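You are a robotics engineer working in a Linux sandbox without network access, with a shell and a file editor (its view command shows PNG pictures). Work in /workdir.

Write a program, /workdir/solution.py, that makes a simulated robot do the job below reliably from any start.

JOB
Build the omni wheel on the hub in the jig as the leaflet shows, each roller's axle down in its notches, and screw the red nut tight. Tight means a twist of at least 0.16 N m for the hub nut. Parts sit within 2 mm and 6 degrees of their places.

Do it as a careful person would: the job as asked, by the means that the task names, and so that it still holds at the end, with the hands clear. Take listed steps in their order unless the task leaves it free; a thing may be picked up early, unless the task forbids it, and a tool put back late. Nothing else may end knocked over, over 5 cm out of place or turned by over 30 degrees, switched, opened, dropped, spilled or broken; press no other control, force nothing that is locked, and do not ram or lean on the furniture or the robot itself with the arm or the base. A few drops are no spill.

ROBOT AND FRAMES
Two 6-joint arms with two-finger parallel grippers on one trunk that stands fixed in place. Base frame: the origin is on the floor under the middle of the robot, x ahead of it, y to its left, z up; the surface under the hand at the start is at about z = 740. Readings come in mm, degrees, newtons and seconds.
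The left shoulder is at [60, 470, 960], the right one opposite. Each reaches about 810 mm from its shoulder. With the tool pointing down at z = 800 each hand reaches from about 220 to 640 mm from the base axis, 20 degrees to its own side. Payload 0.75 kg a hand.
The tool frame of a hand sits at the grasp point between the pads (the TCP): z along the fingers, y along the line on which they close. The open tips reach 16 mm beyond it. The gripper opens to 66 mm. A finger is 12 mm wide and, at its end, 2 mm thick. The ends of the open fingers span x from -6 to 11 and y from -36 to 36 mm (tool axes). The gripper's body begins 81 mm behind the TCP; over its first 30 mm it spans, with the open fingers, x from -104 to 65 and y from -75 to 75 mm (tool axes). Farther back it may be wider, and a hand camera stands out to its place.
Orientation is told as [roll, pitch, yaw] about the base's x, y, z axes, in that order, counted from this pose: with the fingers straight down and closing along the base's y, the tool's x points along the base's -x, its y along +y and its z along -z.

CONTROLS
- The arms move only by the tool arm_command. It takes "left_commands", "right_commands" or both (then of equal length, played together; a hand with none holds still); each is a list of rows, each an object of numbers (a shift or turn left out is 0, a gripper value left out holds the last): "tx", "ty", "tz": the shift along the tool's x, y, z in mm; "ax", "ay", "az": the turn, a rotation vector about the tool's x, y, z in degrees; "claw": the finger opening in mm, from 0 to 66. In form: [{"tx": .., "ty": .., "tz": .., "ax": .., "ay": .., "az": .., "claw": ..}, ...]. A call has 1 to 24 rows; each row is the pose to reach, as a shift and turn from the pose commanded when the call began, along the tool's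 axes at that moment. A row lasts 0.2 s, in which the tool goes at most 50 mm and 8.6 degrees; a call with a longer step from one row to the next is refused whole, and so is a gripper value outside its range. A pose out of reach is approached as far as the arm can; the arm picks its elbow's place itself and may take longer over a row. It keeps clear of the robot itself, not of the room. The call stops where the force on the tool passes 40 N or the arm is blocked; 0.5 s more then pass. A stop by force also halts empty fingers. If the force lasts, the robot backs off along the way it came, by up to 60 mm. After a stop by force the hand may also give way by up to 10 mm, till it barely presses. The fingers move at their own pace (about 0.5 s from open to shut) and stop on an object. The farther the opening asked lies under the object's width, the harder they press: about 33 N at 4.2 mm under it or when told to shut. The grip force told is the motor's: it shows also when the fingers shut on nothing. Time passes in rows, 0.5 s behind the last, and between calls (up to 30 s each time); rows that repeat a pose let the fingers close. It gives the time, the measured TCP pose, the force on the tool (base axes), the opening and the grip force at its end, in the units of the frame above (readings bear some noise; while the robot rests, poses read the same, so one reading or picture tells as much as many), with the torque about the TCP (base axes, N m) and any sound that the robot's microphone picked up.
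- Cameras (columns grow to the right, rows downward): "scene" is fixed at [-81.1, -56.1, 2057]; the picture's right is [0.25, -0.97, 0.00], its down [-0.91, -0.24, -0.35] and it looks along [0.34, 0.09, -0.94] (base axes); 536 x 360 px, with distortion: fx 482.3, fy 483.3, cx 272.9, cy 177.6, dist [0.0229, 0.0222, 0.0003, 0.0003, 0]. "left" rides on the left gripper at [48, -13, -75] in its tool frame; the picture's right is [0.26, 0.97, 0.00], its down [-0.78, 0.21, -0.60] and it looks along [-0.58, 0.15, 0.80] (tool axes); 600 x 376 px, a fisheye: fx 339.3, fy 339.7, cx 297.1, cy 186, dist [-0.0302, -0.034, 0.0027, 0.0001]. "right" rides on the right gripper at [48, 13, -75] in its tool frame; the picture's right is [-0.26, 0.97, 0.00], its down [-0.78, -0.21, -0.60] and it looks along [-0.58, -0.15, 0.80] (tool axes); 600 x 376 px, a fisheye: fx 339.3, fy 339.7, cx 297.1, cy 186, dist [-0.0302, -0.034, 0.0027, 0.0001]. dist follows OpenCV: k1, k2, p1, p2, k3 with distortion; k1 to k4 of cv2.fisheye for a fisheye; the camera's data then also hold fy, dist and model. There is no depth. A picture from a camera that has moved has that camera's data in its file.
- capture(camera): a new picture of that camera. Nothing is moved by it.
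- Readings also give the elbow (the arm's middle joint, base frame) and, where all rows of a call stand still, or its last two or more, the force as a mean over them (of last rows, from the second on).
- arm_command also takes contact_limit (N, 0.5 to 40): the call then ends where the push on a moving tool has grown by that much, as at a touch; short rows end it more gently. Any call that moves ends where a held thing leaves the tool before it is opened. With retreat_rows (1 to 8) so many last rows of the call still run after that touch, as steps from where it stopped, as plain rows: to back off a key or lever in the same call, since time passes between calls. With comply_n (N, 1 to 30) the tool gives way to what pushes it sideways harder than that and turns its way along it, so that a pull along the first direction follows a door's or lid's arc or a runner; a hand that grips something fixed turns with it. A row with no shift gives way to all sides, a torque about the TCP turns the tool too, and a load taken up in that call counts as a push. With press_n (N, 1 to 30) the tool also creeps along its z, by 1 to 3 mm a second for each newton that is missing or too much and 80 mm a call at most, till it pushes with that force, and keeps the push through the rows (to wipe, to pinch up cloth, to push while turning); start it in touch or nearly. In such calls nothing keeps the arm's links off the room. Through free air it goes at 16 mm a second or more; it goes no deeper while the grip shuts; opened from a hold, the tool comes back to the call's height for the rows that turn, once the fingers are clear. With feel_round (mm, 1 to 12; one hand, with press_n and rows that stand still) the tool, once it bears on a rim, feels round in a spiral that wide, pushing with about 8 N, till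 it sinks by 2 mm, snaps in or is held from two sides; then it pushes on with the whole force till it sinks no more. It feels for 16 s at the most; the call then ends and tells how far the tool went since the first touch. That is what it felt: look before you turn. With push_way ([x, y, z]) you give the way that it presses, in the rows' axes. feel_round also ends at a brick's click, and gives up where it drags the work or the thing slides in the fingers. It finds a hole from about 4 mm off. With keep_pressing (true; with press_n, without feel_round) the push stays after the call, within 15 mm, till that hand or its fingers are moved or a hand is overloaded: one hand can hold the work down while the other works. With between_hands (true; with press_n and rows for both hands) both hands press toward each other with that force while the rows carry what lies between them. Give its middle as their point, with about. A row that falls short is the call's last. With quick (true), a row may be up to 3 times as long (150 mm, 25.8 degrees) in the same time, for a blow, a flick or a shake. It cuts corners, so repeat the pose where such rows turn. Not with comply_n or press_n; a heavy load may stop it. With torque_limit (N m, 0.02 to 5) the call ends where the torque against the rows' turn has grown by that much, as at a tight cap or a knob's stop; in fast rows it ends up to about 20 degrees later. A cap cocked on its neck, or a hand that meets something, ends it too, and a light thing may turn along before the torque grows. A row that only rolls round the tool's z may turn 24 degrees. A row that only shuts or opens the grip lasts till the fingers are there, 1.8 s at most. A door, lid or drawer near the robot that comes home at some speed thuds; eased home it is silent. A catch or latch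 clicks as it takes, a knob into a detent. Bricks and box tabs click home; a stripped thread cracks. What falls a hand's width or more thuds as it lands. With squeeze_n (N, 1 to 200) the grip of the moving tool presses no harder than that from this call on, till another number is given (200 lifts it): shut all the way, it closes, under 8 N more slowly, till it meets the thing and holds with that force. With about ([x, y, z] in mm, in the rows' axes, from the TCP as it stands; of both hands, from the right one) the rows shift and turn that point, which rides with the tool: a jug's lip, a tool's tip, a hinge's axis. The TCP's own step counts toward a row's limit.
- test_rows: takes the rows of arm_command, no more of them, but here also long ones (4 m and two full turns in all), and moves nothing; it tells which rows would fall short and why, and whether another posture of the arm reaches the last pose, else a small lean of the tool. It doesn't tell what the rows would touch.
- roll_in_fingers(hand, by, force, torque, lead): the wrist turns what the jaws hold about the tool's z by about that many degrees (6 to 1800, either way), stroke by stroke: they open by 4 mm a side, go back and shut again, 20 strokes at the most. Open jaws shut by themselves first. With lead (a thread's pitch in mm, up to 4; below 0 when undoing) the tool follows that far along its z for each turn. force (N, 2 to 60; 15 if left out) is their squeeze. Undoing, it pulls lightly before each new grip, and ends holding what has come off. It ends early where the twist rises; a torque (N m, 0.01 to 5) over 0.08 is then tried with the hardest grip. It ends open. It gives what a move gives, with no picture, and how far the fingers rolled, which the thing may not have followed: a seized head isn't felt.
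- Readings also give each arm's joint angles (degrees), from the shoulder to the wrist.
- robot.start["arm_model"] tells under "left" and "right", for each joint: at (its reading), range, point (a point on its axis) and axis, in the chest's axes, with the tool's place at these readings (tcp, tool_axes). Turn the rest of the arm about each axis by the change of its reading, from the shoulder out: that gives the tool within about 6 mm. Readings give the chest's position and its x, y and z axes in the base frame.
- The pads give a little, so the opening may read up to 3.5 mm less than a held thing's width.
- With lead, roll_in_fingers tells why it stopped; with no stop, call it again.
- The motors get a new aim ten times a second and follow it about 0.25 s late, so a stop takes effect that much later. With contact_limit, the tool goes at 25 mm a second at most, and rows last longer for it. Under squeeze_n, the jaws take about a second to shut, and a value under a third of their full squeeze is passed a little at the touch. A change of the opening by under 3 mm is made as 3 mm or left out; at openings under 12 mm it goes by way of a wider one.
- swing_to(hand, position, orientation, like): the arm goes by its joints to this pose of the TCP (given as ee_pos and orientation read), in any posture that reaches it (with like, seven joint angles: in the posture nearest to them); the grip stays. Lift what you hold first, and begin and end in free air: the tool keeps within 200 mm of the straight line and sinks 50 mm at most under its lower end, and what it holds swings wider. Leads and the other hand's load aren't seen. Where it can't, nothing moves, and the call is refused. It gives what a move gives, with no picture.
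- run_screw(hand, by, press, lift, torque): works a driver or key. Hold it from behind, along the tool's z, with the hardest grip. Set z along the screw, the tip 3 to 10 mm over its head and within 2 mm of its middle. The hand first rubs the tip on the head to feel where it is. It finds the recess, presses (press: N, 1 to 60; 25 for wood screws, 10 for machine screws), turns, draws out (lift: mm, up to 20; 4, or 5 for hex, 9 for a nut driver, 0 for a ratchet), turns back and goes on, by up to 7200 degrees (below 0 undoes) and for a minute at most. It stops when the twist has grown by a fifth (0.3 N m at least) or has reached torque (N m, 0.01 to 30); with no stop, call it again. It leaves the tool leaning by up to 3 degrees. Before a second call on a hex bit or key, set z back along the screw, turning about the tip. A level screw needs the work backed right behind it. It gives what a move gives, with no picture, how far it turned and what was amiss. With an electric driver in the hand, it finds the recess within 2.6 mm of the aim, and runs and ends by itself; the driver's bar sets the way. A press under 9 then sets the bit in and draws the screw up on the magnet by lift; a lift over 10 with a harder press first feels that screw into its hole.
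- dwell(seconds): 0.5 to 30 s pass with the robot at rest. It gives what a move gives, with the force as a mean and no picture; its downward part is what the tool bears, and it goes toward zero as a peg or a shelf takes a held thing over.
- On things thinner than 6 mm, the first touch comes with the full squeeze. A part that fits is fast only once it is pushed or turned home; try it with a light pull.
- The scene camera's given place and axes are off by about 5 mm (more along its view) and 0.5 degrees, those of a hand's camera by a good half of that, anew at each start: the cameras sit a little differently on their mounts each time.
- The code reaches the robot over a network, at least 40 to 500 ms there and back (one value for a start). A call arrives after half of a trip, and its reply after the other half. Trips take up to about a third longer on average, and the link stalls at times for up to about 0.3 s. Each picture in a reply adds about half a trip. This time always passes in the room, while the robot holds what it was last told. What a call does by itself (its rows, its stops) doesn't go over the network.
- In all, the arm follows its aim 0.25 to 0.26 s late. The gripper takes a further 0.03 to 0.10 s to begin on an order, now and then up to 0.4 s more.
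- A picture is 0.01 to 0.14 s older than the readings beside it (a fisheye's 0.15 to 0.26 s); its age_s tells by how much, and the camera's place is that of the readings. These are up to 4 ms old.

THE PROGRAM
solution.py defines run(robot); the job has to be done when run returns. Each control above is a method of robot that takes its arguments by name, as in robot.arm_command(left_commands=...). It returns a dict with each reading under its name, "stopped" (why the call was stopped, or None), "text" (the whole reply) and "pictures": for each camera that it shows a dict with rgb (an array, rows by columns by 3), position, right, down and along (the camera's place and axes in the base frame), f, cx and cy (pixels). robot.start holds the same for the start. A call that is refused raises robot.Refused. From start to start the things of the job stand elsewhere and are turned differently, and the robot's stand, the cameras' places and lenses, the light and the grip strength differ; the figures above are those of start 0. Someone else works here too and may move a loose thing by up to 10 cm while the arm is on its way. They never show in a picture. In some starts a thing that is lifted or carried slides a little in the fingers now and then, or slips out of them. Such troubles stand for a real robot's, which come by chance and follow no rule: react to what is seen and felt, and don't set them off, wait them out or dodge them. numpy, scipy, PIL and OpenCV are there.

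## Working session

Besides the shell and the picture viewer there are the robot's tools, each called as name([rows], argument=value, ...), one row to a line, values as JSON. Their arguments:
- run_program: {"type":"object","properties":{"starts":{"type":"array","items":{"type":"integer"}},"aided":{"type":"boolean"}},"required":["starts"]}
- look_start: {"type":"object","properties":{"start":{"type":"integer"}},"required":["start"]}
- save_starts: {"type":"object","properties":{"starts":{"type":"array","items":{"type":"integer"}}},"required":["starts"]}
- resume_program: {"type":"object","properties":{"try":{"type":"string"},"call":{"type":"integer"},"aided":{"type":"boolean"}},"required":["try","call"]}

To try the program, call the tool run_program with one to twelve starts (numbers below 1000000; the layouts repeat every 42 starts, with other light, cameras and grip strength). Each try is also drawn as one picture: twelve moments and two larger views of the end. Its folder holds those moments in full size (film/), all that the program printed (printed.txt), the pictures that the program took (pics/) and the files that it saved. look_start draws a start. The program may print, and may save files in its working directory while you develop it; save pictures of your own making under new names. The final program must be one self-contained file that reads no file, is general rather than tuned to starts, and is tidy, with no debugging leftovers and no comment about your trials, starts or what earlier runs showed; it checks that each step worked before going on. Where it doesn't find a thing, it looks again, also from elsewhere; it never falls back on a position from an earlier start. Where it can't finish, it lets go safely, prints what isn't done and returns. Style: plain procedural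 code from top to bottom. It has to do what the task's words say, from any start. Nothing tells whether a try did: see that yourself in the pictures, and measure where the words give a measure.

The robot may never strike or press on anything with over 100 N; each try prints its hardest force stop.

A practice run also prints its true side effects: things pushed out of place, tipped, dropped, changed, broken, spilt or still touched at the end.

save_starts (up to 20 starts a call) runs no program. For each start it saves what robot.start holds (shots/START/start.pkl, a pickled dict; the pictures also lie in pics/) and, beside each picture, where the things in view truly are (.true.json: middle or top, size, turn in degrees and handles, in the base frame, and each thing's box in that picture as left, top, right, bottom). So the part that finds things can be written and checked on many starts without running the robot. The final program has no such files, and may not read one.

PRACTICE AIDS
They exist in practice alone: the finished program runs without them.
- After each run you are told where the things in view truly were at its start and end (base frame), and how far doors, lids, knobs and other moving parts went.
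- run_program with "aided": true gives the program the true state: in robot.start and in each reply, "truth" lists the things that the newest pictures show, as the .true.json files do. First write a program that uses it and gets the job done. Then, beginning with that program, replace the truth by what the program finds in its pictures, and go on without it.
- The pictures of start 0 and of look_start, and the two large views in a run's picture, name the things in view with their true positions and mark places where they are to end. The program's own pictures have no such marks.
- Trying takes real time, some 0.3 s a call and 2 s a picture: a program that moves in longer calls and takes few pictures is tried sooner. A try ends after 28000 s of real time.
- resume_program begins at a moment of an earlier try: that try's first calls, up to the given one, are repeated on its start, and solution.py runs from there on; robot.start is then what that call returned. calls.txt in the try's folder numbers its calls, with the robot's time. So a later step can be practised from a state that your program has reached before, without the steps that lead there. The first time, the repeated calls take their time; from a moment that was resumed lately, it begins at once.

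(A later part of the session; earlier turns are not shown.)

```bash
cd /workdir && cat src/c_vision.py
```

```text
# ------------------------------------------------------------------ finding outlines in pictures

def camera_pose(picture):
    axes = np.c_[picture["right"], picture["down"], picture["along"]]
    return pose(Rotation.from_matrix(axes).as_matrix(), picture["position"])


def make_view(picture, camera, blockers=()):
    """A picture with the pose of its camera and the solids that are in its way."""
    rgb = picture["rgb"].astype(np.float32)
    return SimpleNamespace(lens=picture, camera=camera, rgb=rgb, smooth=cv2.GaussianBlur(rgb, (0, 0), 0.7),
                           blockers=list(blockers))


def project(view, points):
    lens, k = view.lens, view.lens["dist"]
    x, y, z = np.moveaxis(placed(inv(view.camera), points), -1, 0)
    off_axis = np.hypot(x, y) + 1e-9
    angle = np.minimum(np.arctan2(off_axis, z), 1.3)
    if lens["model"] == "fisheye":
        scale = angle * np.polyval([k[3], k[2], k[1], k[0], 1], angle ** 2) / off_axis
    else:
        scale = np.tan(angle) * np.polyval([k[4], k[1], k[0], 1], np.minimum(np.tan(angle) ** 2, 1)) / off_axis
    return np.stack([lens["cx"] + lens["f"] * scale * x, lens["cy"] + lens["fy"] * scale * y], -1)


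def sampled(image, pixels):
    pixels = pixels.astype(np.float32)
    return cv2.remap(image, pixels[..., 0], pixels[..., 1], cv2.INTER_LINEAR)


def visible_edges(view, model, frame, blockers):
    """The model's edge points that show in the view, their pixels, and the edges' normals there."""
    eye = view.camera[:3, 3]
    points, tangents = model.edges(placed(inv(frame), eye))
    world = placed(frame, points)
    pixels = project(view, world)
    normals = unit(project(view, placed(frame, points + 0.1 * tangents)) - pixels)[:, ::-1] * (1, -1)
    if model.dark:
        normals *= np.sign(((pixels - project(view, frame[:3, 3])) * normals).sum(1))[:, None]
    keep = np.flatnonzero((pixels > 5).all(1) & (pixels < np.array(view.rgb.shape[1::-1]) - 6).all(1))
    keep = keep[~hidden(world[keep], eye, view.blockers, -1.2)]
    keep = keep[~hidden(world[keep], eye, blockers, -0.4)]
    keep = keep[~hidden(world[keep], eye, solids_at(frame, model.solids), 0.5 if model.dark else 0.15)]
    return points[keep], pixels[keep], normals[keep]


def nearest_edges(view, pixels, normals, reach, dark):
    """How far along each normal the picture has an edge, and whether it has one within reach."""
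    steps = spread(reach + 1, 0.5)
    line = pixels[:, None] + steps[:, None] * normals[:, None]
    along = (normals[:, ::-1] * (1, -1))[:, None]
    colours = sum(sampled(view.smooth, line + side * along) for side in (-1, 0, 1)) / 3
    change = colours[:, 2:] - colours[:, :-2]
    slope = change.sum(2).clip(0) / np.sqrt(3) if dark else norm(change, axis=2)
    strength = slope / np.sqrt(4 * colours[:, 1:-1].mean(2) + 32)
    before, here, after = slope[:, :-2], slope[:, 1:-1], slope[:, 2:]
    peaks = np.where((here >= before) & (here >= after), strength[:, 1:-1], 0)
    steps = steps[2:-2]
    best = np.arange(len(pixels)), (np.sqrt(peaks.clip(0, 1)) * np.exp(-0.5 * (steps / reach) ** 2)).argmax(1)
    between = 0.25 * (before - after)[best] / np.minimum((before - 2 * here + after)[best], -1e-6)
    return steps[best[1]] + between.clip(-0.25, 0.25), peaks[best] > 0.18


def fit(view, model, guess, blockers, doubt, reaches=(6, 4, 3, 2, 2)):
    """Moves the guessed pose until the model's edges lie on the picture's.

    doubt tells how far the guess may be off, along and about its own axes. The result holds the
    pose, the number of edge points that agree with the picture and their share of those in view.
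    """
    def moved(values):
        return guess @ pose(Rotation.from_rotvec(values[3:], degrees=True).as_matrix(), values[:3])

    values, pull = np.zeros(6), np.diag(1 / np.square(np.array(doubt, float)))
    for reach in reaches:
        points, pixels, normals = visible_edges(view, model, moved(values), blockers)
        if len(points) < 10:
            return SimpleNamespace(pose=guess, count=0, share=0.0)
        offsets, found = nearest_edges(view, pixels, normals, reach, model.dark)
        slopes = np.stack([((project(view, placed(moved(values + 0.01 * axis), points)) - pixels) * normals).sum(1) / 0.01
                           for axis in np.eye(6)], 1)
        change = np.zeros(6)
        for scale in np.geomspace(reach / 2, reach / 5, 6):
            weights = found / (1 + ((slopes @ change - offsets) / scale) ** 2)
            change = np.linalg.solve(slopes.T * weights @ slopes + pull, slopes.T @ (weights * offsets) - pull @ values)
        values = values + change
    agree = found & (abs(slopes @ change - offsets) < 0.8)
    return SimpleNamespace(pose=moved(values), count=int(agree.sum()), share=float(agree.mean()))


def edge_directions(image, dark, blur):
    """A complex picture of the edges' directions; doubled angles unless the dark side counts."""
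    tone = cv2.GaussianBlur(np.sqrt(image + 8), (0, 0), 0.8)
    slope = (cv2.Sobel(tone, cv2.CV_32F, 1, 0) + 1j * cv2.Sobel(tone, cv2.CV_32F, 0, 1)) / 8
    if dark:
        field = slope.sum(2) / (abs(slope.sum(2)) + 0.8)
    else:
        field = (slope ** 2).sum(2) / ((abs(slope) ** 2).sum(2) + 0.03)
    return cv2.GaussianBlur(np.dstack([field.real, field.imag]).astype(np.float32), (0, 0), blur)


def search(view, model, guesses, shifts, blockers, doubt, tries=4, blur=2.0):
    """Slides each guessed pose over the shifts, fits the most promising ones and gives the best."""
    field = edge_directions(view.rgb, model.dark, blur)
    ranked = []
    for guess in guesses:
        points, _, normals = visible_edges(view, model, guess, blockers)
        if len(points) < 10:
            continue
        some = slice(None, None, 1 + len(points) // 200)
        way = (normals[some] @ (1, 1j)) ** (1 if model.dark else 2)
        met = sampled(field, project(view, placed(guess, points[some]) + shifts[:, None]))
        scores = (met[..., 0] * way.real + met[..., 1] * way.imag).mean(1)
        for _ in range(2):
            best = shifts[scores.argmax()]
            ranked.append((scores.max(), shift(best) @ guess))
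            scores[norm((shifts - best)[:, :2], axis=1) < 6] = -1
    ranked.sort(key=lambda entry: -entry[0])
    fits = [fit(view, model, frame, blockers, doubt, (3 * blur, 6, 4, 3, 2, 2)) for _, frame in ranked[:tries]]
    return max(fits, key=lambda result: result.share * result.count ** 0.3,
               default=SimpleNamespace(pose=guesses[0], count=0, share=0.0))
```

```bash
cd /workdir && cat src/d_survey.py src/e_motion.py
```

```text
# ------------------------------------------------------------------ the map of the table

CELL = 2.0
MAP_X, MAP_Y = np.arange(140, 900, CELL), np.arange(-660, 660, CELL)
MAP = grid(MAP_X, MAP_Y).reshape(len(MAP_X), len(MAP_Y), 2)


def from_above(view, height):
    """The picture spread out on the map at this height, in units of the table top's colour."""
    top = sampled(view.rgb, project(view, np.dstack([MAP, np.full(MAP.shape[:2], TABLE + height)])))
    middle = top[(abs(MAP[..., 0] - 470) < 150) & (abs(MAP[..., 1]) < 300)] + 1
    middle = np.log(middle[middle.mean(1) > 0.5 * np.percentile(middle.mean(1), 80)])
    tints = (middle - middle.mean(1, keepdims=True))[::20]
    commonest = tints[(norm(tints[:, None] - tints[::4], axis=2) < 0.02).sum(1).argmax()]
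    usual = np.exp(np.median(middle[norm(middle - middle.mean(1, keepdims=True) - commonest, axis=1) < 0.03], 0))
    return top / usual


def colours_of(top):
    """Masks for the colours that tell the things on the table apart."""
    light = top.mean(2)
    red, green, blue = np.moveaxis(top, 2, 0) / (3 * light + 0.05)
    yellow = (green - blue > 0.2) & (red - green < 0.2)
    return SimpleNamespace(blue=blue - red > 0.17, yellow=yellow, red=(red - green > 0.27) & ~yellow,
                           dark=(light < 0.42) & (np.ptp(top, axis=2) < 0.17),
                           tan=(red - blue > 0.11) & (red - green < 0.15) & ~yellow & (light > 0.5),
                           white=top.min(2) > 1.13, grey=(abs(red - blue) < 0.06) & (light > 0.55) & (light < 1.2))


def share_within(mask, inner, outer):
    """For each cell, the mean of the mask over a ring around it."""
    radius = np.hypot(*np.meshgrid(*[spread(outer, CELL)] * 2))
    ring = ((radius >= inner) & (radius <= outer)).astype(np.float32)
    return cv2.filter2D(mask.astype(np.float32), -1, ring / ring.sum())


def peaks_of(scores, least, apart, count):
    scores, found = cv2.GaussianBlur(scores.astype(np.float32), (0, 0), 1), []
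    while len(found) < count and scores.max() > least:
        found.append(MAP[np.unravel_index(scores.argmax(), scores.shape)])
        scores[norm(MAP - found[-1], axis=2) < apart] = 0
    return found


def large_patches(mask, trim, share=1.0):
    """The connected parts of the mask that have this share of the largest one's size; thin bits do not count."""
    brush = cv2.getStructuringElement(cv2.MORPH_ELLIPSE, (int(trim / CELL) | 1,) * 2)
    labels = cv2.connectedComponents(cv2.morphologyEx(mask.astype(np.uint8), cv2.MORPH_OPEN, brush))[1]
    sizes = np.bincount(labels.ravel(), minlength=2)
    return (labels > 0) & (sizes[labels] >= share * sizes[1:].max())


def filled_hull(mask):
    filled = np.zeros(mask.shape, np.uint8)
    if mask.any():
        cv2.fillConvexPoly(filled, cv2.convexHull(cv2.findNonZero(mask.astype(np.uint8))), 1)
    return filled > 0


def leaflet_solids(sheet):
    """The leaflet as a wedge that stands on the sheet's near edge and leans back."""
    outline = cv2.approxPolyDP(cv2.convexHull(MAP[sheet].astype(np.float32)), 6, True)[:, 0].astype(float)
    sides = [side for side in zip(outline, np.roll(outline, 1, 0)) if abs(side[0][1] - side[1][1]) > 200]
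    if not sides:
        return []
    foot = np.array(min(sides, key=lambda side: side[0][0] + side[1][0]))
    back = unit(foot[0] - foot[1])[::-1] * (1, -1)
    back *= np.sign(back[0])
    return [solid(level(foot, TABLE), level(foot + 200 * back, TABLE), level(foot + 115 * back, TABLE + 270))]


def map_table(view):
    """Notes the bare table top, the parts board and the leaflet; gives the area where parts may lie."""
    colours = colours_of(from_above(view, 3))
    sheet = filled_hull(large_patches(colours.white & (MAP[..., 0] > 450), 8))
    area = filled_hull(large_patches(colours.grey & ~sheet, 24, 0.15)) & ~sheet
    board = large_patches(colours_of(from_above(view, 9)).tan & area, 16)
    job.board = []
    if board.sum() * CELL ** 2 > 12000:
        job.board = [prism(cv2.boxPoints(cv2.minAreaRect(MAP[board].astype(np.float32))), TABLE - 20, TABLE + 9)]
    job.fixtures = [prism(oblong(900, 900), TABLE - 200, TABLE)] + job.board + (leaflet_solids(sheet) if sheet.any() else [])
    job.room = CELL * cv2.distanceTransform((colours.grey & area).astype(np.uint8), cv2.DIST_L2, 5)
    return area


def floor_under(place):
    on_board = any((planes @ (*place[:2], TABLE, 1)).max() < 0 for planes, _ in job.board)
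    return TABLE + 9 * on_board


def spot_hubs(view, area):
    """Poses at which the scene picture may show the hub, the likeliest first."""
    top = from_above(view, 20)
    colours = colours_of(top)
    other = colours.blue | colours.yellow | colours.red | colours.dark | ~area
    detail = np.minimum(norm(np.gradient(top.mean(2)), axis=0), 0.06) / 0.06
    scores = share_within(detail, 0, 34) - 2 * share_within(other, 0, 38)
    fits = [search(view, HUB, shift((*place, TABLE)) @ spin("z", np.arange(0, 180, 7.5)), grid(spread(24, 2), spread(24, 2), [0]),
                   [], (10, 10, 0.5, 0.2, 0.2, 10), tries=2, blur=0.8) for place in peaks_of(scores, 0.1, 60, 4)]
    return [result.pose for result in sorted(fits, key=lambda result: -result.share)]


def spot_parts(view, area):
    """The loose parts that the scene picture seems to show, as (model, place), the likeliest first."""
    low, high = colours_of(from_above(view, 6)), colours_of(from_above(view, 12))
    plain = low.grey | low.tan
    nearness = np.interp(norm(MAP - job.hub.pose[:2, 3], axis=2), (370, 420, 700), (1, 0.6, 0.4))
    spotted = []
    for model, mask, inner, outer, count in ((NOTCHED, low.blue, 48, 68, 2), (STAR, low.yellow, 48, 68, 2),
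                                             (NUT, low.red, 15, 24, 3), (ROLLER, high.dark, 11, 24, 11)):
        around = share_within(plain, outer, outer + 8)
        scores = (share_within(mask, 0, inner) - 0.5 * share_within(mask, outer, outer + 8)) * (around > 0.4) * area * nearness
        spotted += [(model, np.r_[place, floor_under(place) + model.lift]) for place in peaks_of(scores, 0.3, 1.8 * inner, count)]
    return spotted


# ------------------------------------------------------------------ moving the arms
# Each arm has three poses: its aim (what the motors are told), its reading, and its true pose,
# which is the reading corrected by what the hand's camera last saw of the hub or the wheel.

SHOULDERS = {"left": np.array([60.0, 470.0, 960.0]), "right": np.array([60.0, -470.0, 960.0])}
UPPER_ARM, FOREARM, HAND_LENGTH = 305.94, 300.0, 199.7
FINGERS_DOWN = np.diag([-1.0, 1.0, -1.0])


def tool_at(hand, joints):
    """The tool's pose for waist, shoulder, elbow, and the wrist's roll, pitch and roll."""
    waist, shoulder, elbow, roll, pitch, twist = np.moveaxis(np.asarray(joints, float), -1, 0)
    return (shift(SHOULDERS[hand]) @ spin("z", waist) @ spin("y", shoulder) @ shift(UP * UPPER_ARM) @ spin("y", elbow)
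            @ shift(UP * FOREARM) @ spin("z", roll) @ spin("y", pitch) @ spin("z", twist) @ shift(UP * HAND_LENGTH))


def joints_for(hand, tool, straightest=0.0):
    """The joints that give the tool's pose; out of reach, the elbow stays at its straightest."""
    x, y, z = np.moveaxis(tool[..., :3, 3] - HAND_LENGTH * tool[..., :3, 2] - SHOULDERS[hand], -1, 0)
    bend = (x * x + y * y + z * z - UPPER_ARM ** 2 - FOREARM ** 2) / (2 * UPPER_ARM * FOREARM)
    elbow = np.arccos(np.clip(bend, -1, np.cos(np.radians(straightest))))
    shoulder = np.arctan2(np.hypot(x, y), z) - np.arctan2(FOREARM * np.sin(elbow), UPPER_ARM + FOREARM * np.cos(elbow))
    waist, shoulder, elbow = np.degrees([np.arctan2(y, x), shoulder, elbow])
    wrist = spin("y", -shoulder - elbow) @ spin("z", -waist) @ tool
    angles = np.degrees([np.arctan2(wrist[..., 1, 2], wrist[..., 0, 2]), np.arccos(wrist[..., 2, 2].clip(-1, 1)),
                         np.arctan2(wrist[..., 2, 1], -wrist[..., 2, 0])])
    return np.stack([waist, shoulder, elbow, *angles], -1)


def as_true(hand, reading):
    arm = job.arms[hand]
    return pose(arm.turn @ reading[..., :3, :3], reading[..., :3, 3] + arm.offset)


def as_read(hand, true):
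    arm = job.arms[hand]
    return pose(arm.turn.T @ true[..., :3, :3], true[..., :3, 3] - arm.offset)


def tool_now(hand):
    return as_true(hand, job.arms[hand].reading)


def note_readings(reply):
    for hand, arm in job.arms.items():
        angles = Rotation.from_euler("xyz", reply[hand + "_orientation"], degrees=True)
        arm.reading = pose(angles.as_matrix() @ FINGERS_DOWN, reply[hand + "_ee_pos"])
        arm.opening, arm.force = reply[hand + "_gripper_width"], np.array(reply[hand + "_force"])
    return reply


def with_sag(hand, joints, rising):
    """The aim at which the soft arm comes to these joints; its shoulder lags most while it rises."""
    reach = norm((tool_at(hand, joints)[:3, 3] - SHOULDERS[hand])[:2])
    shoulder = 0.15 + 0.0035 * reach if rising else 0.0006 * reach
    return tool_at(hand, joints - np.array([0, shoulder, 0.5, 0, 0, 0]))


def swing(hand, aim):
    """Moves by the joints in free air; this also fixes the aim that later rows count from."""
    angles = Rotation.from_matrix(aim[:3, :3] @ FINGERS_DOWN).as_euler("xyz", degrees=True)
    note_readings(job.robot.swing_to(hand=hand, position=aim[:3, 3].tolist(), orientation=angles.tolist()))
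    job.arms[hand].aim = aim


def stay(hand):
    """Sets the aim to where the arm is, which lets go of any push."""
    swing(hand, with_sag(hand, joints_for(hand, job.arms[hand].reading, 12), False))


def send(hand, aims, claw=None, **options):
    """Plays the aims as rows and tells whether they ran to their end."""
    arm = job.arms[hand]
    path, last = [], arm.aim
    for aim in aims:
        step, turn = aim[:3, 3] - last[:3, 3], turn_between(last, aim)
        count = max(1, int(np.ceil(max(norm(step) / 45, norm(turn) / 7))))
        path += [shift(step * share) @ turned(last, turn * share) for share in np.arange(1, count + 1) / count]
        last = aim
    for first in range(0, len(path), 16):
        rows = []
        for aim in path[first:first + 16]:
            change = inv(arm.aim) @ aim
            values = np.r_[change[:3, 3], Rotation.from_matrix(change[:3, :3]).as_rotvec(degrees=True)]
            rows.append(dict(zip(("tx", "ty", "tz", "ax", "ay", "az"), values.tolist())))
            if claw is not None:
                rows[-1]["claw"] = float(claw)
        reply = note_readings(job.robot.arm_command(**{hand + "_commands": rows}, **options))
        arm.aim = aim
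        if reply["stopped"] or "out of reach" in reply["text"]:
            stay(hand)
            return False
    return True


def follow(hand, path, claw=None, **options):
    """Takes the tool through true poses, allowing for the arm's sag."""
    joints = joints_for(hand, np.array([job.arms[hand].reading, *as_read(hand, np.array(path))]), 13)
    rising = np.diff(joints[:, 1]) < -0.05
    job.arms[hand].sway = 0
    return send(hand, [with_sag(hand, *step) for step in zip(joints[1:], rising)], claw, **options)


def move_straight(hand, step, claw=None):
    """A straight move that begins gently, for leaving a tight place."""
    shares = np.linspace(0, 1, 3 + int(norm(step) / 8))[1:] ** 1.5
    return follow(hand, shift(shares[:, None] * step) @ tool_now(hand), claw)


def nudge(hand, step):
    """Shifts the aim by a small step without turning it; a sideways reversal first takes up the waist's friction."""
    arm = job.arms[hand]
    sideways = np.cross(UP, arm.reading[:3, 3] - SHOULDERS[hand])
    sway = step @ unit(sideways)
    if abs(sway) > 0.25:
        step = step + (np.sign(sway) - arm.sway) * 0.0017 * sideways
        arm.sway = np.sign(sway)
    return send(hand, [shift(step) @ arm.aim])


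def obstacles(but=None):
    """The solids of everything on the table."""
    things = [thing for thing in job.things if thing is not but and all(thing is not arm.held for arm in job.arms.values())]
    return job.fixtures + [body for thing in things
                           for body in solids_at(thing.pose, thing.model.solids if thing.measured else [thing.model.bulk])]


def travel(hand, goal, claw=None):
    """Goes to a true pose over whatever is in the way, no higher than needed, and arrives from above."""
    arm = job.arms[hand]
    start = tool_now(hand)
    ends = joints_for(hand, np.array([arm.reading, as_read(hand, goal)]), 13)
    count = 4 * int(np.ceil(max(abs(ends[1] - ends[0]) / (3.2, 4, 7, 6.5, 6.5, 6.5)) + 1e-3))
    path = as_true(hand, tool_at(hand, np.linspace(*ends, count + 1)))
    path[:, 2, 3] = np.linspace(start[2, 3], goal[2, 3], count + 1)

    points = np.vstack([gripper_points(opening) for opening in {arm.opening, claw or arm.opening}])
    if arm.held:
        points = np.vstack([points, placed(arm.in_hand, arm.held.model.shell)])
    lifts = np.arange(0, 200, 10)
    gaps = clearance((shift(lifts[:, None, None] * UP) @ path).reshape(-1, 4, 4), points, obstacles(), 18).reshape(len(lifts), -1)
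    run = np.r_[0, np.cumsum(norm(np.diff(placed(path, points[::10]), axis=0), axis=2).max(1))]
    wanted = np.minimum(np.minimum(gaps[0, 0] + 0.4 * run, gaps[0, -1] + 0.4 * (run[-1] - run)), 17) - 0.5
    needed = lifts[(gaps < wanted).sum(0).clip(None, len(lifts) - 1)]
    needed = (needed - 0.7 * (abs(run - run[:, None]) - 25).clip(0)).max(1)

    route = shift(needed[:, None] * UP) @ path
    route = [*route[0 if needed[0] > 3 else 4:-1:4], shift(UP * max(needed[-1], 9)) @ goal, shift(UP * 4) @ goal, goal, goal]
    arm.parked = False
    return follow(hand, route, claw)


def park_pose(hand, waist=45):
    return tool_at(hand, (waist if hand == "left" else -waist, -25, 120, 0, 85, 0))


def park(hand):
    """Takes the hand up and aside, out of the other's way and out of the scene camera's view."""
    if not job.arms[hand].parked:
        travel(hand, as_true(hand, park_pose(hand)))
        job.arms[hand].parked = True


def use(hand):
    park("left" if hand == "right" else "right")


def glide(hand, point, goal, way, until, stride=3.5, steer=0.6, push=6):
    """Steps a point of the tool along the way toward its goal, until it is that far short of it.

    Each step corrects the drift across the way, toward and away from the shoulder only gently, as
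    the elbow jumps when it reverses. A point that is held up is pushed with some newtons and then
    relieved. The result is how far short it ended.
    """
    arm = job.arms[hand]
    outward = unit((goal - SHOULDERS[hand]) * (1, 1, 0))
    lag, free = 0.0, min(arm.force[2], 5)
    for _ in range(30):
        here = placed(tool_now(hand), point)
        short = (goal - here) @ way
        if short < until + 0.8 or lag > 1.5 * push or lag > 3 and arm.force[2] > free + push:
            break
        step = min(stride, short - until)
        across = steer * (goal - here - short * way)
        across -= (across @ outward - np.clip(across @ outward, -0.3 * step, 0.3 * step)) * outward
        if not nudge(hand, step * way + across):
            return float((goal - placed(tool_now(hand), point)) @ way)
        lag = max(0.0, lag + step + (here - placed(tool_now(hand), point)) @ way)
    if lag > 4:
        nudge(hand, -lag * way)
    return float((goal - placed(tool_now(hand), point)) @ way)


def set_claw(hand, opening, **options):
    send(hand, [job.arms[hand].aim], opening, **options)
```

```bash
cd /workdir && cat src/f_plan.py src/g_look.py
```

```text
# ------------------------------------------------------------------ choosing grasps

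def posture_costs(hand, tools):
    """How awkward each true pose is for the arm; infinite where it cannot take it."""
    _, shoulder, elbow, roll, pitch, twist = joints_for(hand, as_read(hand, tools)).T
    lean = np.degrees(np.arccos(-tools[:, 2, 2].clip(-1, 1)))
    costs = ((lean / 20) ** 2 + ((38 - elbow).clip(0) / 10) ** 2 + ((35 - pitch).clip(0) / 8) ** 2 + (twist / 170) ** 2
             + ((abs(twist) - 150).clip(0) / 10) ** 2)
    possible = (elbow > 16) & (shoulder < 79) & (pitch > 15) & (pitch < 120) & (abs(roll) < 110) & (abs(twist) < 168) & (lean < 60)
    return np.where(possible, costs, np.inf)


def tool_options(hand, model, frame, grasps, openings, solids, least_gap=0.3):
    """For each grasp, the least cost and the best tool pose among the part's equivalent poses at frame."""
    tools = frame @ model.twins @ grasps[:, None]
    costs = posture_costs(hand, tools.reshape(-1, 4, 4)).reshape(tools.shape[:2])
    for opening in np.unique(openings):
        which = np.isfinite(costs) & (np.asarray(openings) == opening)[:, None]
        if which.any():
            gaps = clearance(tools[which], gripper_points(opening), solids, 4)
            costs[which] += np.where(gaps < least_gap, np.inf, 0.4 * (4 - gaps) ** 2)
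    best = np.arange(len(grasps)), costs.argmin(1)
    return costs[best], tools[best]


def pick_options(hand, thing, frame):
    """Costs, tool poses and openings for taking the thing if it lay at frame."""
    model = thing.model
    solids = obstacles(but=thing) + (solids_at(frame, model.solids[:-1]) if model in (NOTCHED, STAR) else [])
    wide, narrow = (tool_options(hand, model, frame, model.grasps, model.widths + spare, solids) for spare in (12, 6))
    tight = narrow[0] + 1.5 < wide[0]
    return (np.where(tight, narrow[0] + 1.5, wide[0]), np.where(tight[:, None, None], narrow[1], wide[1]),
            model.widths + np.where(tight, 6, 12))


def place_options(hand, thing, frame, grasps=None):
    """Costs and tool poses for letting go of the thing at frame."""
    model = thing.model
    solids = obstacles(but=thing) + (solids_at(frame, model.solids[:-1]) if model in (NOTCHED, STAR) else [])
    openings = model.widths + 5 if grasps is None else [job.arms[hand].opening + 6]
    costs, tools = tool_options(hand, model, shift(UP * 1.2) @ frame, model.grasps if grasps is None else grasps, openings, solids)
    return costs, shift(UP * -1.2) @ tools


def make_plan(cost, hand, picks, places, seat):
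    index = (picks[0] + places[0]).argmin()
    return SimpleNamespace(cost=cost + picks[0][index] + places[0][index], hand=hand, pick=picks[1][index],
                           opening=picks[2][index], grasp=index, place=places[1][index], seat=seat)


def free_spots(thing):
    """Bare places on the table, between the two arms, where the thing could be put down."""
    size = norm(thing.model.shell[:, :2], axis=1).max()
    scores = (job.room > size + 10) * (1 + np.minimum(job.room - size, 30) / 30 - norm(MAP - (330, 0), axis=2) / 500)
    return peaks_of(scores, 0.05, 50, 5)


def plan_move(thing, seats):
    """The best way to bring the thing to one of the seats; if no hand can do it in one go, its first leg.

    seats holds (pose, costs and tool poses by hand). A plan without a seat puts the thing down on the table.
    """
    picks = {hand: pick_options(hand, thing, thing.pose) for hand in HANDS}
    direct = [make_plan(0.7 * job.arms[hand].parked - seat.urgency, hand, picks[hand], seat.options[hand], seat)
              for seat in seats for hand in HANDS]
    best = min(direct, key=lambda plan: plan.cost)
    if best.cost < 9 + 10 * thing.moves:
        return best
    model = thing.model
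    yaws = {"roller": range(0, 180, 45), "nut": [0]}.get(model.name, (0, 30, 60))
    for spot in free_spots(thing):
        for frame in shift((*spot, TABLE + model.lift)) @ spin("z", list(yaws)):
            onward = {hand: pick_options(hand, thing, frame) for hand in HANDS}
            rest = min((onward[hand][0] + seat.options[hand][0]).min() - seat.urgency for seat in seats for hand in HANDS)
            for hand in HANDS:
                if rest + picks[hand][0].min() + 4 + 10 * thing.moves < best.cost:
                    plan = make_plan(rest + 4 + 10 * thing.moves, hand, picks[hand], place_options(hand, thing, frame), None)
                    plan.spot = frame
                    best = min(best, plan, key=lambda option: option.cost)
    return best


def make_seat(thing, frame):
    options = {hand: place_options(hand, thing, frame) for hand in HANDS}
    for costs, _ in options.values():
        costs[thing.model.rough] = np.inf
    least = min(costs.min() for costs, _ in options.values())
    return SimpleNamespace(pose=frame, options=options, urgency=1.2 * least if np.isfinite(least) else 0.0)


def viewpoint(hand, place, distance):
    """An easy tool pose from which the hand's camera sees the place, this far beyond the finger tips."""
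    leans = spin("z", np.arange(0, 360, 15))[:, None] @ spin("y", np.arange(0, 55, 5)) @ spin("z", -np.arange(0, 360, 15))[:, None]
    tools = (shift(place) @ leans.reshape(-1, 1, 4, 4) @ spin("z", np.arange(0, 360, 30)) @ TIPS_DOWN
             @ shift((0.2 * distance - 5, 0, -distance))).reshape(-1, 4, 4)
    costs = posture_costs(hand, tools) + (tools[:, 2, 0] + 0.2) * 2
    best = np.argsort(costs)[:150]
    costs = costs[best] + (25 - clearance(tools[best], gripper_points(50), obstacles(), 25))
    return costs.min(), tools[best[costs.argmin()]]


# ------------------------------------------------------------------ looking with the hands' cameras

def make_thing(model, frame):
    return SimpleNamespace(model=model, pose=frame, measured=False, fitted=False, moves=0)


def loose(model=None):
    return [thing for thing in job.things if not thing.fitted and model in (None, thing.model)]


def forget(thing):
    job.things = [other for other in job.things if other is not thing]


def in_the_way(thing):
    """The solids of the things that may hide part of this one."""
    near = [other for other in job.things if other is not thing and other.measured
            and norm(other.pose[:3, 3] - thing.pose[:3, 3]) < 130]
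    return [body for other in near for body in solids_at(other.pose, other.model.solids)]


def look(hand):
    arm = job.arms[hand]
    picture = job.robot.capture(camera=hand)["pictures"][hand]
    arm.reading = camera_pose(picture) @ inv(arm.told_mount)
    tool = tool_now(hand)
    if arm.held:
        arm.held.pose = tool @ arm.in_hand
    return make_view(picture, tool @ arm.mount, solids_at(tool, finger_solids(arm.opening + 3 * bool(arm.held))))


def recalibrate(hand, view, change):
    """Moves the arm's true pose, with its view and its load, by a change in the base frame."""
    arm = job.arms[hand]
    tool = change @ tool_now(hand)
    arm.turn, arm.offset = change[:3, :3] @ arm.turn, tool[:3, 3] - arm.reading[:3, 3]
    view.camera, view.blockers = change @ view.camera, solids_at(change, view.blockers)
    if arm.held:
        arm.held.pose = tool @ arm.in_hand


def find_fingers(hand, view):
    """Learns how the camera really sits on the hand from where it sees the fingers."""
    arm, tool = job.arms[hand], tool_now(hand)
    view.blockers = []
    seen = search(view, finger_edges(arm.opening), [tool], grid(*[spread(7, 1)] * 3), [], (5, 5, 5, 0.2, 0.2, 0.2))
    if seen.share > 0.5:
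        arm.mount = inv(seen.pose) @ view.camera
    view.camera, view.blockers = tool @ arm.mount, solids_at(tool, finger_solids(arm.opening))


def find_near(view, thing, reach, yaws=(0,), doubt=None):
    """Looks for the thing within reach of where it is believed to be; gives its pose or None."""
    model = thing.model
    shifts = grid(spread(reach, 2), spread(reach, 2), spread(min(reach, 16), 8))
    seen = search(view, model, [turned(thing.pose, UP * yaw) for yaw in yaws], shifts, in_the_way(thing),
                  doubt or model.doubt, tries=4 if reach > 6 else 1, blur=2.0 if reach > 6 else 1.2)
    return seen.pose if seen.share > model.least_share and seen.count > 18 else None


def sight_wheel(hand, view, reach):
    """Corrects the arm's true pose by the newest plate of the wheel, or by the bare hub."""
    seen = find_near(view, job.top, reach)
    if seen is not None:
        recalibrate(hand, view, job.top.pose @ inv(seen))
        job.arms[hand].at_wheel = job.arms[hand].turn, job.arms[hand].offset
    return seen is not None


def measure(hand, view, thing, reach):
    """Measures a loose thing, and takes the arm's height from the surface that it lies on."""
    model = thing.model
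    seen = find_near(view, thing, reach, (0,) if thing.measured else model.yaws)
    thing.measured = seen is not None
    if thing.measured:
        rise = UP * (thing.pose[2, 3] - seen[2, 3])
        recalibrate(hand, view, shift(rise))
        thing.pose = shift(rise) @ seen
    return thing.measured


def measure_in_hand(hand, view):
    """Measures how the hand holds its load; tells whether the load was seen."""
    arm = job.arms[hand]
    for reach in (2, 8):
        seen = find_near(view, arm.held, reach, doubt=arm.held.model.doubt_in_hand)
        if seen is not None:
            arm.held.pose, arm.in_hand = seen, inv(tool_now(hand)) @ seen
            return True
    return False


def go_and_look(place, distance, hands=HANDS):
    """Views the place with the hand that has the easier way there; gives the hand and its view."""
    for extra in (0, 40, 80, 130):
        options = [(*viewpoint(hand, place, distance + extra), hand) for hand in hands]
        cost, tool, hand = min(options, key=lambda option: option[0] + job.arms[option[2]].parked)
        if cost < 12:
            use(hand)
            travel(hand, tool, 50)
            return hand, look(hand)
    return None, None


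def scene_view():
    for hand in HANDS:
        park(hand)
    picture = job.robot.capture(camera="scene")["pictures"]["scene"]
    return make_view(picture, camera_pose(picture))


def note_spots(spots, eye):
    """Adds the spotted parts that are neither known already nor part of the wheel."""
    wheel = solids_at(job.hub.pose, [prism(circle(64, 16), FLANGE_TOP, STUD_TOP)]) if job.top is not job.hub else []
    for model, place in spots:
        known = any(norm(thing.pose[:2, 3] - place[:2]) < 24 for thing in loose(model))
        doubts = sum(norm(other - place) < 24 for other in job.rejected)
        if not known and doubts < 2 and not hidden(place[None], eye, wheel, 0)[0]:
            job.things.append(make_thing(model, shift(place)))


def survey():
    """Maps the table anew with the scene camera; parts that are still in place keep their measured poses."""
    view = scene_view()
    job.area = map_table(view)
    spots = spot_parts(view, job.area)
    for thing in loose():
        if not any(model is thing.model and norm(thing.pose[:2, 3] - place[:2]) < 20 for model, place in spots):
            forget(thing)
    note_spots(spots, view.camera[:3, 3])


def sweep_table(model):
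    """Looks over the table with the hands' cameras until one spots a part of this kind."""
    for step in ((60, 0), (100, 200), (100, -200), (-120, 200), (-120, -200), (-120, 0)):
        hand, view = go_and_look(np.r_[job.hub.pose[:2, 3] + step, TABLE], 170)
        if hand:
            note_spots([spot for spot in spot_parts(view, job.area) if spot[0] is model], view.camera[:3, 3])
        if loose(model):
            return


def find_hub():
    """Finds the hub with the scene camera, and learns each arm's true pose from seeing it up close."""
    for _ in range(2):
        view = scene_view()
        job.area = map_table(view)
        for frame in spot_hubs(view, job.area):
            job.hub = job.top = make_thing(HUB, frame)
            job.hub.measured = job.hub.fitted = True
            job.things = [job.hub]
            nearer = sorted(HANDS, key=lambda hand: norm(frame[:3, 3] - SHOULDERS[hand]))
            if all(calibrate(hand) for hand in nearer):
                return
    raise Trouble("the hub was not found")


def calibrate(hand):
    hub = job.hub
    hand, view = go_and_look(hub.pose[:3, 3] + 45 * UP, 90, [hand])
    if not hand:
        return False
    find_fingers(hand, view)
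    seen = find_near(view, hub, 44, np.add.outer((0, 90), spread(8, 4)).ravel())
    if seen is None:
        return False
    if abs(turn_between(hub.pose, seen)[2]) > 45:
        hub.pose = hub.pose @ spin("z", 90)
    recalibrate(hand, view, hub.pose @ inv(seen))
    hand, view = go_and_look(hub.pose[:3, 3] + 45 * UP, 60, [hand])
    return bool(hand) and sight_wheel(hand, view, 16)


def locate(model):
    """A loose part of this kind that a hand's camera has measured."""
    for attempt in range(12):
        if not loose(model):
            survey()
        if not loose(model):
            sweep_table(model)
        if not loose(model):
            break
        thing = loose(model)[0]
        if thing.measured:
            return thing
        hand, view = go_and_look(thing.pose[:3, 3], model.viewing + 25 * (attempt % 2))
        if hand and measure(hand, view, thing, 30):
            for other in loose():
                if not other.measured and norm(other.pose[:2, 3] - thing.pose[:2, 3]) < 95:
                    seen = find_near(view, other, 22, other.model.yaws)
                    if seen is not None and abs(seen[2, 3] - other.pose[2, 3]) < 5:
                        other.pose, other.measured = shift(UP * (other.pose[2, 3] - seen[2, 3])) @ seen, True
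            return thing
        job.rejected.append(thing.pose[:3, 3])
        forget(thing)
        survey()
    raise Trouble("no loose %s was found" % model.name)
```

```bash
cd /workdir && cat src/h_handle.py src/j_job.py src/z_dev.py; ls runs
```

```text
# ------------------------------------------------------------------ taking and putting

def holding(hand):
    """Tells whether the hand still has its load; a lost one has to be found again."""
    arm = job.arms[hand]
    if arm.held and arm.opening < 17:
        forget(arm.held)
        arm.held = None
    return arm.held is not None


def backed(tool, distance):
    return tool @ shift((0, 0, -distance))


def take(thing, plan):
    """Takes the thing as planned and lifts it a little; tells whether the hand has it."""
    hand, model = plan.hand, thing.model
    arm, grasp = job.arms[hand], model.grasps[plan.grasp]
    use(hand)
    thing.pose = plan.pick @ inv(grasp)
    for distance, reach in ((55, 22), (30, 10)):
        travel(hand, backed(thing.pose @ grasp, distance), plan.opening)
        if not measure(hand, look(hand), thing, reach) or norm(turn_between(thing.pose @ grasp, plan.pick)) > 12:
            return False
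    tool = thing.pose @ grasp
    glide(hand, TIPS, placed(tool, TIPS), tool[:3, 2], 6, stride=6)
    if abs(glide(hand, TIPS, placed(tool, TIPS), tool[:3, 2], 0.3, stride=3, steer=0.3)) > 3:
        move_straight(hand, -30 * tool[:3, 2])
        thing.measured = False
        return False
    set_claw(hand, 0, squeeze_n=12)
    if abs(arm.opening - model.widths[plan.grasp] + 1) > 5:
        set_claw(hand, plan.opening)
        move_straight(hand, -30 * tool[:3, 2])
        thing.measured = False
        return False
    arm.held, arm.in_hand = thing, inv(tool_now(hand)) @ thing.pose
    arm.in_hand[1, 3] = 0
    move_straight(hand, 25 * UP)
    if holding(hand):
        measure_in_hand(hand, look(hand))
    return holding(hand)


def let_go(hand, spare=6):
    """Opens the fingers and draws them back from the thing."""
    arm = job.arms[hand]
    arm.held.pose = tool_now(hand) @ arm.in_hand
    set_claw(hand, arm.opening + spare)
    arm.held = None
    move_straight(hand, -30 * unit(tool_now(hand)[:3, 2] - 0.5 * UP))


def tool_for(hand, frame):
    """The best tool pose that puts the hand's load at frame, or None."""
    arm = job.arms[hand]
    costs, tools = place_options(hand, arm.held, frame, inv(arm.in_hand)[None])
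    return tools[0] if np.isfinite(costs[0]) else None


def put_down(hand, frame):
    """Lays the hand's load on the table at frame."""
    arm, thing = job.arms[hand], job.arms[hand].held
    tool = tool_for(hand, frame)
    if tool is None:
        tool = shift(frame[:3, 3] - placed(tool_now(hand), arm.in_hand[:3, 3])) @ tool_now(hand)
    travel(hand, shift(UP * 18) @ tool)
    if holding(hand):
        glide(hand, arm.in_hand[:3, 3], frame[:3, 3], -UP, -14, stride=5)
    if holding(hand):
        let_go(hand, 10)
        thing.pose = shift(np.r_[thing.pose[:2, 3], frame[2, 3]])
        thing.measured, thing.moves = False, thing.moves + 1


def hover(hand, tool, height):
    """Brings the load to this height over its seat, where the tool will be at about the given pose.

    It looks at the wheel and at the load on the way, and gives the seat's pose for the load, or None.
    """
    arm = job.arms[hand]
    frame = tool @ arm.in_hand
    arm.turn, arm.offset = arm.at_wheel
    for attempt in range(5):
        travel(hand, shift(UP * (height + 12 * (attempt == 0))) @ frame @ inv(arm.in_hand))
        if not holding(hand):
            return None
        view = look(hand)
        seen = sight_wheel(hand, view, 20 if attempt == 0 else 8) and measure_in_hand(hand, view)
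        off = arm.held.pose[:3, 3] - frame[:3, 3]
        askew = np.degrees(norm(np.cross(arm.held.pose[:3, arm.held.model.axis], frame[:3, arm.held.model.axis])))
        if seen and attempt and norm(off[:2]) < 3.5 and askew < 1.5 + 0.5 * attempt:
            return frame
    return None


def seat_roller(roller, plan):
    """Lowers the roller into its pocket; tells whether its axle is then down in the notches."""
    hand, seat = plan.hand, plan.seat.pose
    arm = job.arms[hand]
    tool = tool_for(hand, seat)
    if tool is None or hover(hand, tool, 31) is None:
        return False
    glide(hand, arm.in_hand[:3, 3], seat[:3, 3], -UP, 21)
    view = look(hand)
    if not (sight_wheel(hand, view, 4) and measure_in_hand(hand, view)):
        return False
    glide(hand, arm.in_hand[:3, 3], seat[:3, 3], -UP, 14, stride=2.5)
    short = glide(hand, arm.in_hand[:3, 3], seat[:3, 3], -UP, 0.5, steer=0)
    if not holding(hand):
        return False
    if short > 7:
        move_straight(hand, 25 * UP)
        return False
    let_go(hand)
    view = look(hand)
    sight_wheel(hand, view, 6)
    return check_roller(view, roller, seat)


def check_roller(view, roller, seat):
    roller.pose = seat
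    seen = find_near(view, roller, 6)
    if seen is None:
        forget(roller)
        return False
    error = inv(seat) @ seen
    roller.fitted = norm(error[:3, 3]) < 2.2 and abs(error[2, 1]) < 0.1
    roller.pose = seat if roller.fitted else seen
    return roller.fitted


def rehearse(plan):
    """Sights the wheel with the empty hand in the posture in which the plate will hide it."""
    use(plan.hand)
    arm = job.arms[plan.hand]
    arm.turn, arm.offset = arm.at_wheel
    rise = job.hub.pose[2, 3] + SHANK_TOP - plan.seat.pose[2, 3]
    for height, reach in ((45, 20), (12, 8)):
        travel(plan.hand, shift(UP * (rise + height)) @ plan.place, 56)
        if not sight_wheel(plan.hand, look(plan.hand), reach):
            return False
    return True


def seat_plate(plate, plan):
    """Lowers the plate over the stud onto the square shank; tells whether it then lies flat on its seat."""
    hand, seat = plan.hand, plan.seat.pose
    arm = job.arms[hand]
    frame = plan.place @ inv(plate.model.grasps[plan.grasp])
    shank_top = job.hub.pose[2, 3] + SHANK_TOP - seat[2, 3]
    arm.turn, arm.offset = arm.at_wheel
    for attempt in range(4):
        travel(hand, shift(UP * (shank_top + 24)) @ frame @ inv(arm.in_hand))
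        if not holding(hand) or not measure_in_hand(hand, look(hand)):
            return False
        if norm(turn_between(plate.pose, frame)) < 1 + 0.3 * attempt and norm((plate.pose - frame)[:2, 3]) < 3:
            break
    glide(hand, arm.in_hand[:3, 3], seat[:3, 3], -UP, shank_top + 0.5)
    short = glide(hand, arm.in_hand[:3, 3], seat[:3, 3], -UP, 0.5, steer=0, push=14)
    if not holding(hand):
        return False
    let_go(hand, 10)
    plate.pose = shift(UP * short) @ frame
    seen = find_near(look(hand), plate, 16)
    plate.fitted = seen is not None and norm((seen - frame)[:3, 3]) < 3.5 and norm(turn_between(seen, frame)[:2]) < 2.5
    if seen is None:
        forget(plate)
    plate.pose = seat if plate.fitted else seen
    return plate.fitted


def bring(model, frames, seat_it):
    """Brings a part of this kind to one of the frames and seats it; gives the part."""
    for _ in range(8):
        thing = locate(model)
        plan = plan_move(thing, [make_seat(thing, frame) for frame in frames])
        if not np.isfinite(plan.cost):
            raise Trouble("a %s is out of reach" % model.name)
        if plan.seat and model in (NOTCHED, STAR) and not rehearse(plan):
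            continue
        origin = thing.pose
        if not take(thing, plan):
            continue
        if plan.seat and seat_it(thing, plan):
            return thing
        if holding(plan.hand):
            put_down(plan.hand, origin if plan.seat else plan.spot)
    raise Trouble("a %s would not go into place" % model.name)


# ------------------------------------------------------------------ the job

def prepare(robot):
    job.robot, job.things, job.fixtures, job.rejected = robot, [], [], []
    job.arms = {hand: SimpleNamespace(turn=np.eye(3), offset=np.zeros(3), sway=0, parked=True, held=None) for hand in HANDS}
    note_readings(robot.start)
    for hand, arm in job.arms.items():
        arm.told_mount = arm.mount = inv(arm.reading) @ camera_pose(robot.start["pictures"][hand])
    for hand in HANDS:
        swing(hand, park_pose(hand))
    find_hub()
    survey()


def mount_notched_plate():
    job.top = bring(NOTCHED, [job.hub.pose @ shift(UP * FLANGE_TOP)], seat_plate)


def mount_roller():
    seats = job.top.pose @ spin("z", np.arange(0, 360, 45)) @ shift(SEAT)
    taken = [thing.pose[:3, 3] for thing in job.things if thing.fitted and thing.model is ROLLER]
    bring(ROLLER, [seat for seat in seats if all(norm(seat[:3, 3] - place) > 10 for place in taken)], seat_roller)


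def mount_star_plate():
    job.top = bring(STAR, [job.top.pose @ shift(UP * NOTCHED_HEIGHT)], seat_plate)


# ---- development wrapper
import pickle,sys,time,traceback,types,os,base64
np.set_printoptions(suppress=True,linewidth=200,precision=1)
MODELS={m.name:m for m in (HUB,NOTCHED,STAR,NUT,ROLLER)}
D=SimpleNamespace(n=0,t=0,fits=[],depth=0,pic=None,moves=[],out=open('log.txt','w'),truth={})
def P(*a):
    print('%4d %5.0f '%(D.n,D.t)+' '*D.depth+' '.join(str(x) for x in a),file=D.out,flush=True)
class Rob:
    def __init__(s,r): s.r=r;s.start=r.start;s.Refused=r.Refused
    def __getattr__(s,k):
        def f(**kw):
            D.n+=1
            r=getattr(s.r,k)(**kw);D.t=r.get('time_s',D.t)
            if k=='capture':
                D.pic=(D.n,kw['camera']);D.truth[D.n]=r.get('truth')
            else:
                h=kw.get('hand') or ('left' if 'left_commands' in kw else 'right')
                D.moves.append((D.n,k,kw,{a:b for a,b in r.items() if a not in('pictures','truth')}))
                odd=[l for l in r['text'].split('\n') if not l.startswith(('left','right','time_s','chest','stop')) and l.strip()]
                if r['stopped'] or any(w in r['text'] for w in('out of reach','thud','click','crack','sound')): P('!!',k,r['stopped'],str(odd)[:400])
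            return r
        return f
def short(x):
    if isinstance(x,np.ndarray) and x.shape==(4,4): return '<%s y%.1f t%.1f>'%(x[:3,3],np.degrees(np.arctan2(x[1,0],x[0,0])),np.degrees(np.arccos(min(1,abs(x[2,2])))))
    if isinstance(x,SimpleNamespace):
        if hasattr(x,'model'): return x.model.name+(str(x.pose[:3,3].round()) if x.pose is not None else '')
        if hasattr(x,'cost'): return 'plan(%s %.1f g%d %s)'%(x.hand,x.cost,x.grasp,x.seat and short(x.seat.pose))
        return getattr(x,'name','.')
    if isinstance(x,(list,tuple)): return '['+' '.join(short(y) for y in x[:2])+']' if len(x)<3 else '[%d]'%len(x)
    if isinstance(x,float): return '%.1f'%x
    return getattr(x,'__name__',None) or (str(x) if np.size(x)<4 else '..')
def wrap(name,pre=True):
    f=globals()[name]
    def g(*a,**k):
        if pre: P(name,*map(short,a))
        D.depth+=1
        try: r=f(*a,**k)
        finally: D.depth-=1
        if not pre: P(name,*map(short,a),'->',short(r))
        elif r is not None: P('->',short(r))
        return r
    globals()[name]=g
_search=search
def search(view,model,guesses,shifts,blockers,doubt,**k):
    r=_search(view,model,guesses,shifts,blockers,doubt,**k)
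    if D.pic[1]!='scene':
        g=min(guesses,key=lambda g:norm(turn_between(g,r.pose)));e=inv(g)@r.pose
        P('fit',model.name,'#%d'%D.pic[0],r.count,'%.2f'%r.share,'d',r.pose[:3,3]-g[:3,3],'own',e[:3,3],'rot',turn_between(np.eye(4),e))
        D.fits.append(dict(pic=D.pic,lens={a:b for a,b in view.lens.items() if a!='rgb'},camera=view.camera,vb=view.blockers,blockers=[(p.astype(np.float32),c[:0]) for p,c in blockers],model=model.name,guess=g,pose=r.pose,share=r.share,count=r.count,doubt=doubt))
    return r
_nudge=nudge
def nudge(hand,step):
    a=tool_now(hand);r=_nudge(hand,step);b=tool_now(hand)
    P('nudge',step,'got',(b-a)[:3,3],'F',job.arms[hand].force[2],'off',(inv(D.seat)@b@job.arms[hand].in_hand)[:3,3] if getattr(D,'seat',None) is not None and job.arms[hand].held else '');return r
_travel=travel
def travel(hand,goal,*a,**k):
    r=_travel(hand,goal,*a,**k);b=tool_now(hand)
    P('travel',hand,short(goal),'err',(b-goal)[:3,3],turn_between(goal,b),'j',joints_for(hand,job.arms[hand].reading).round(),r);return r
for n in WRAP_PRE: wrap(n)
for n in WRAP_POST: wrap(n,False)
class Pk(pickle.Pickler):
    def persistent_id(s,o):
        if o is job.robot: return 'robot'
        for k,m in MODELS.items():
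            if o is m: return k
class Un(pickle.Unpickler):
    def persistent_load(s,k): return MODELS.get(k)
def checkpoint(k):
    with open('ck%d.pkl'%k,'wb') as f: Pk(f).dump((D.n,vars(job)))
    P('=== checkpoint',k);print('ck',k,'call',D.n,'t',round(D.t))
def restore(robot,data):
    import io,zlib
    D.n,v=Un(io.BytesIO(zlib.decompress(base64.b64decode(data)))).load();vars(job).update(v);job.robot=robot
def dev_run(robot,body):
    try: body(Rob(robot))
    except Exception: P(traceback.format_exc());print(traceback.format_exc()[-700:])
    finally: pickle.dump((D.fits,D.moves,D.truth),open('log.pkl','wb'))
002_start1
004_start0
005_start0
006_start0
007_start0
007_start24
008_start5
009_start5
009_start6
009_start7
009_start8
010_start5
011_start13
011_start27
012_start27
013_start27
014_start0
014_start4
014_start8
015_start0
015_start19
015_start4
015_start8
```

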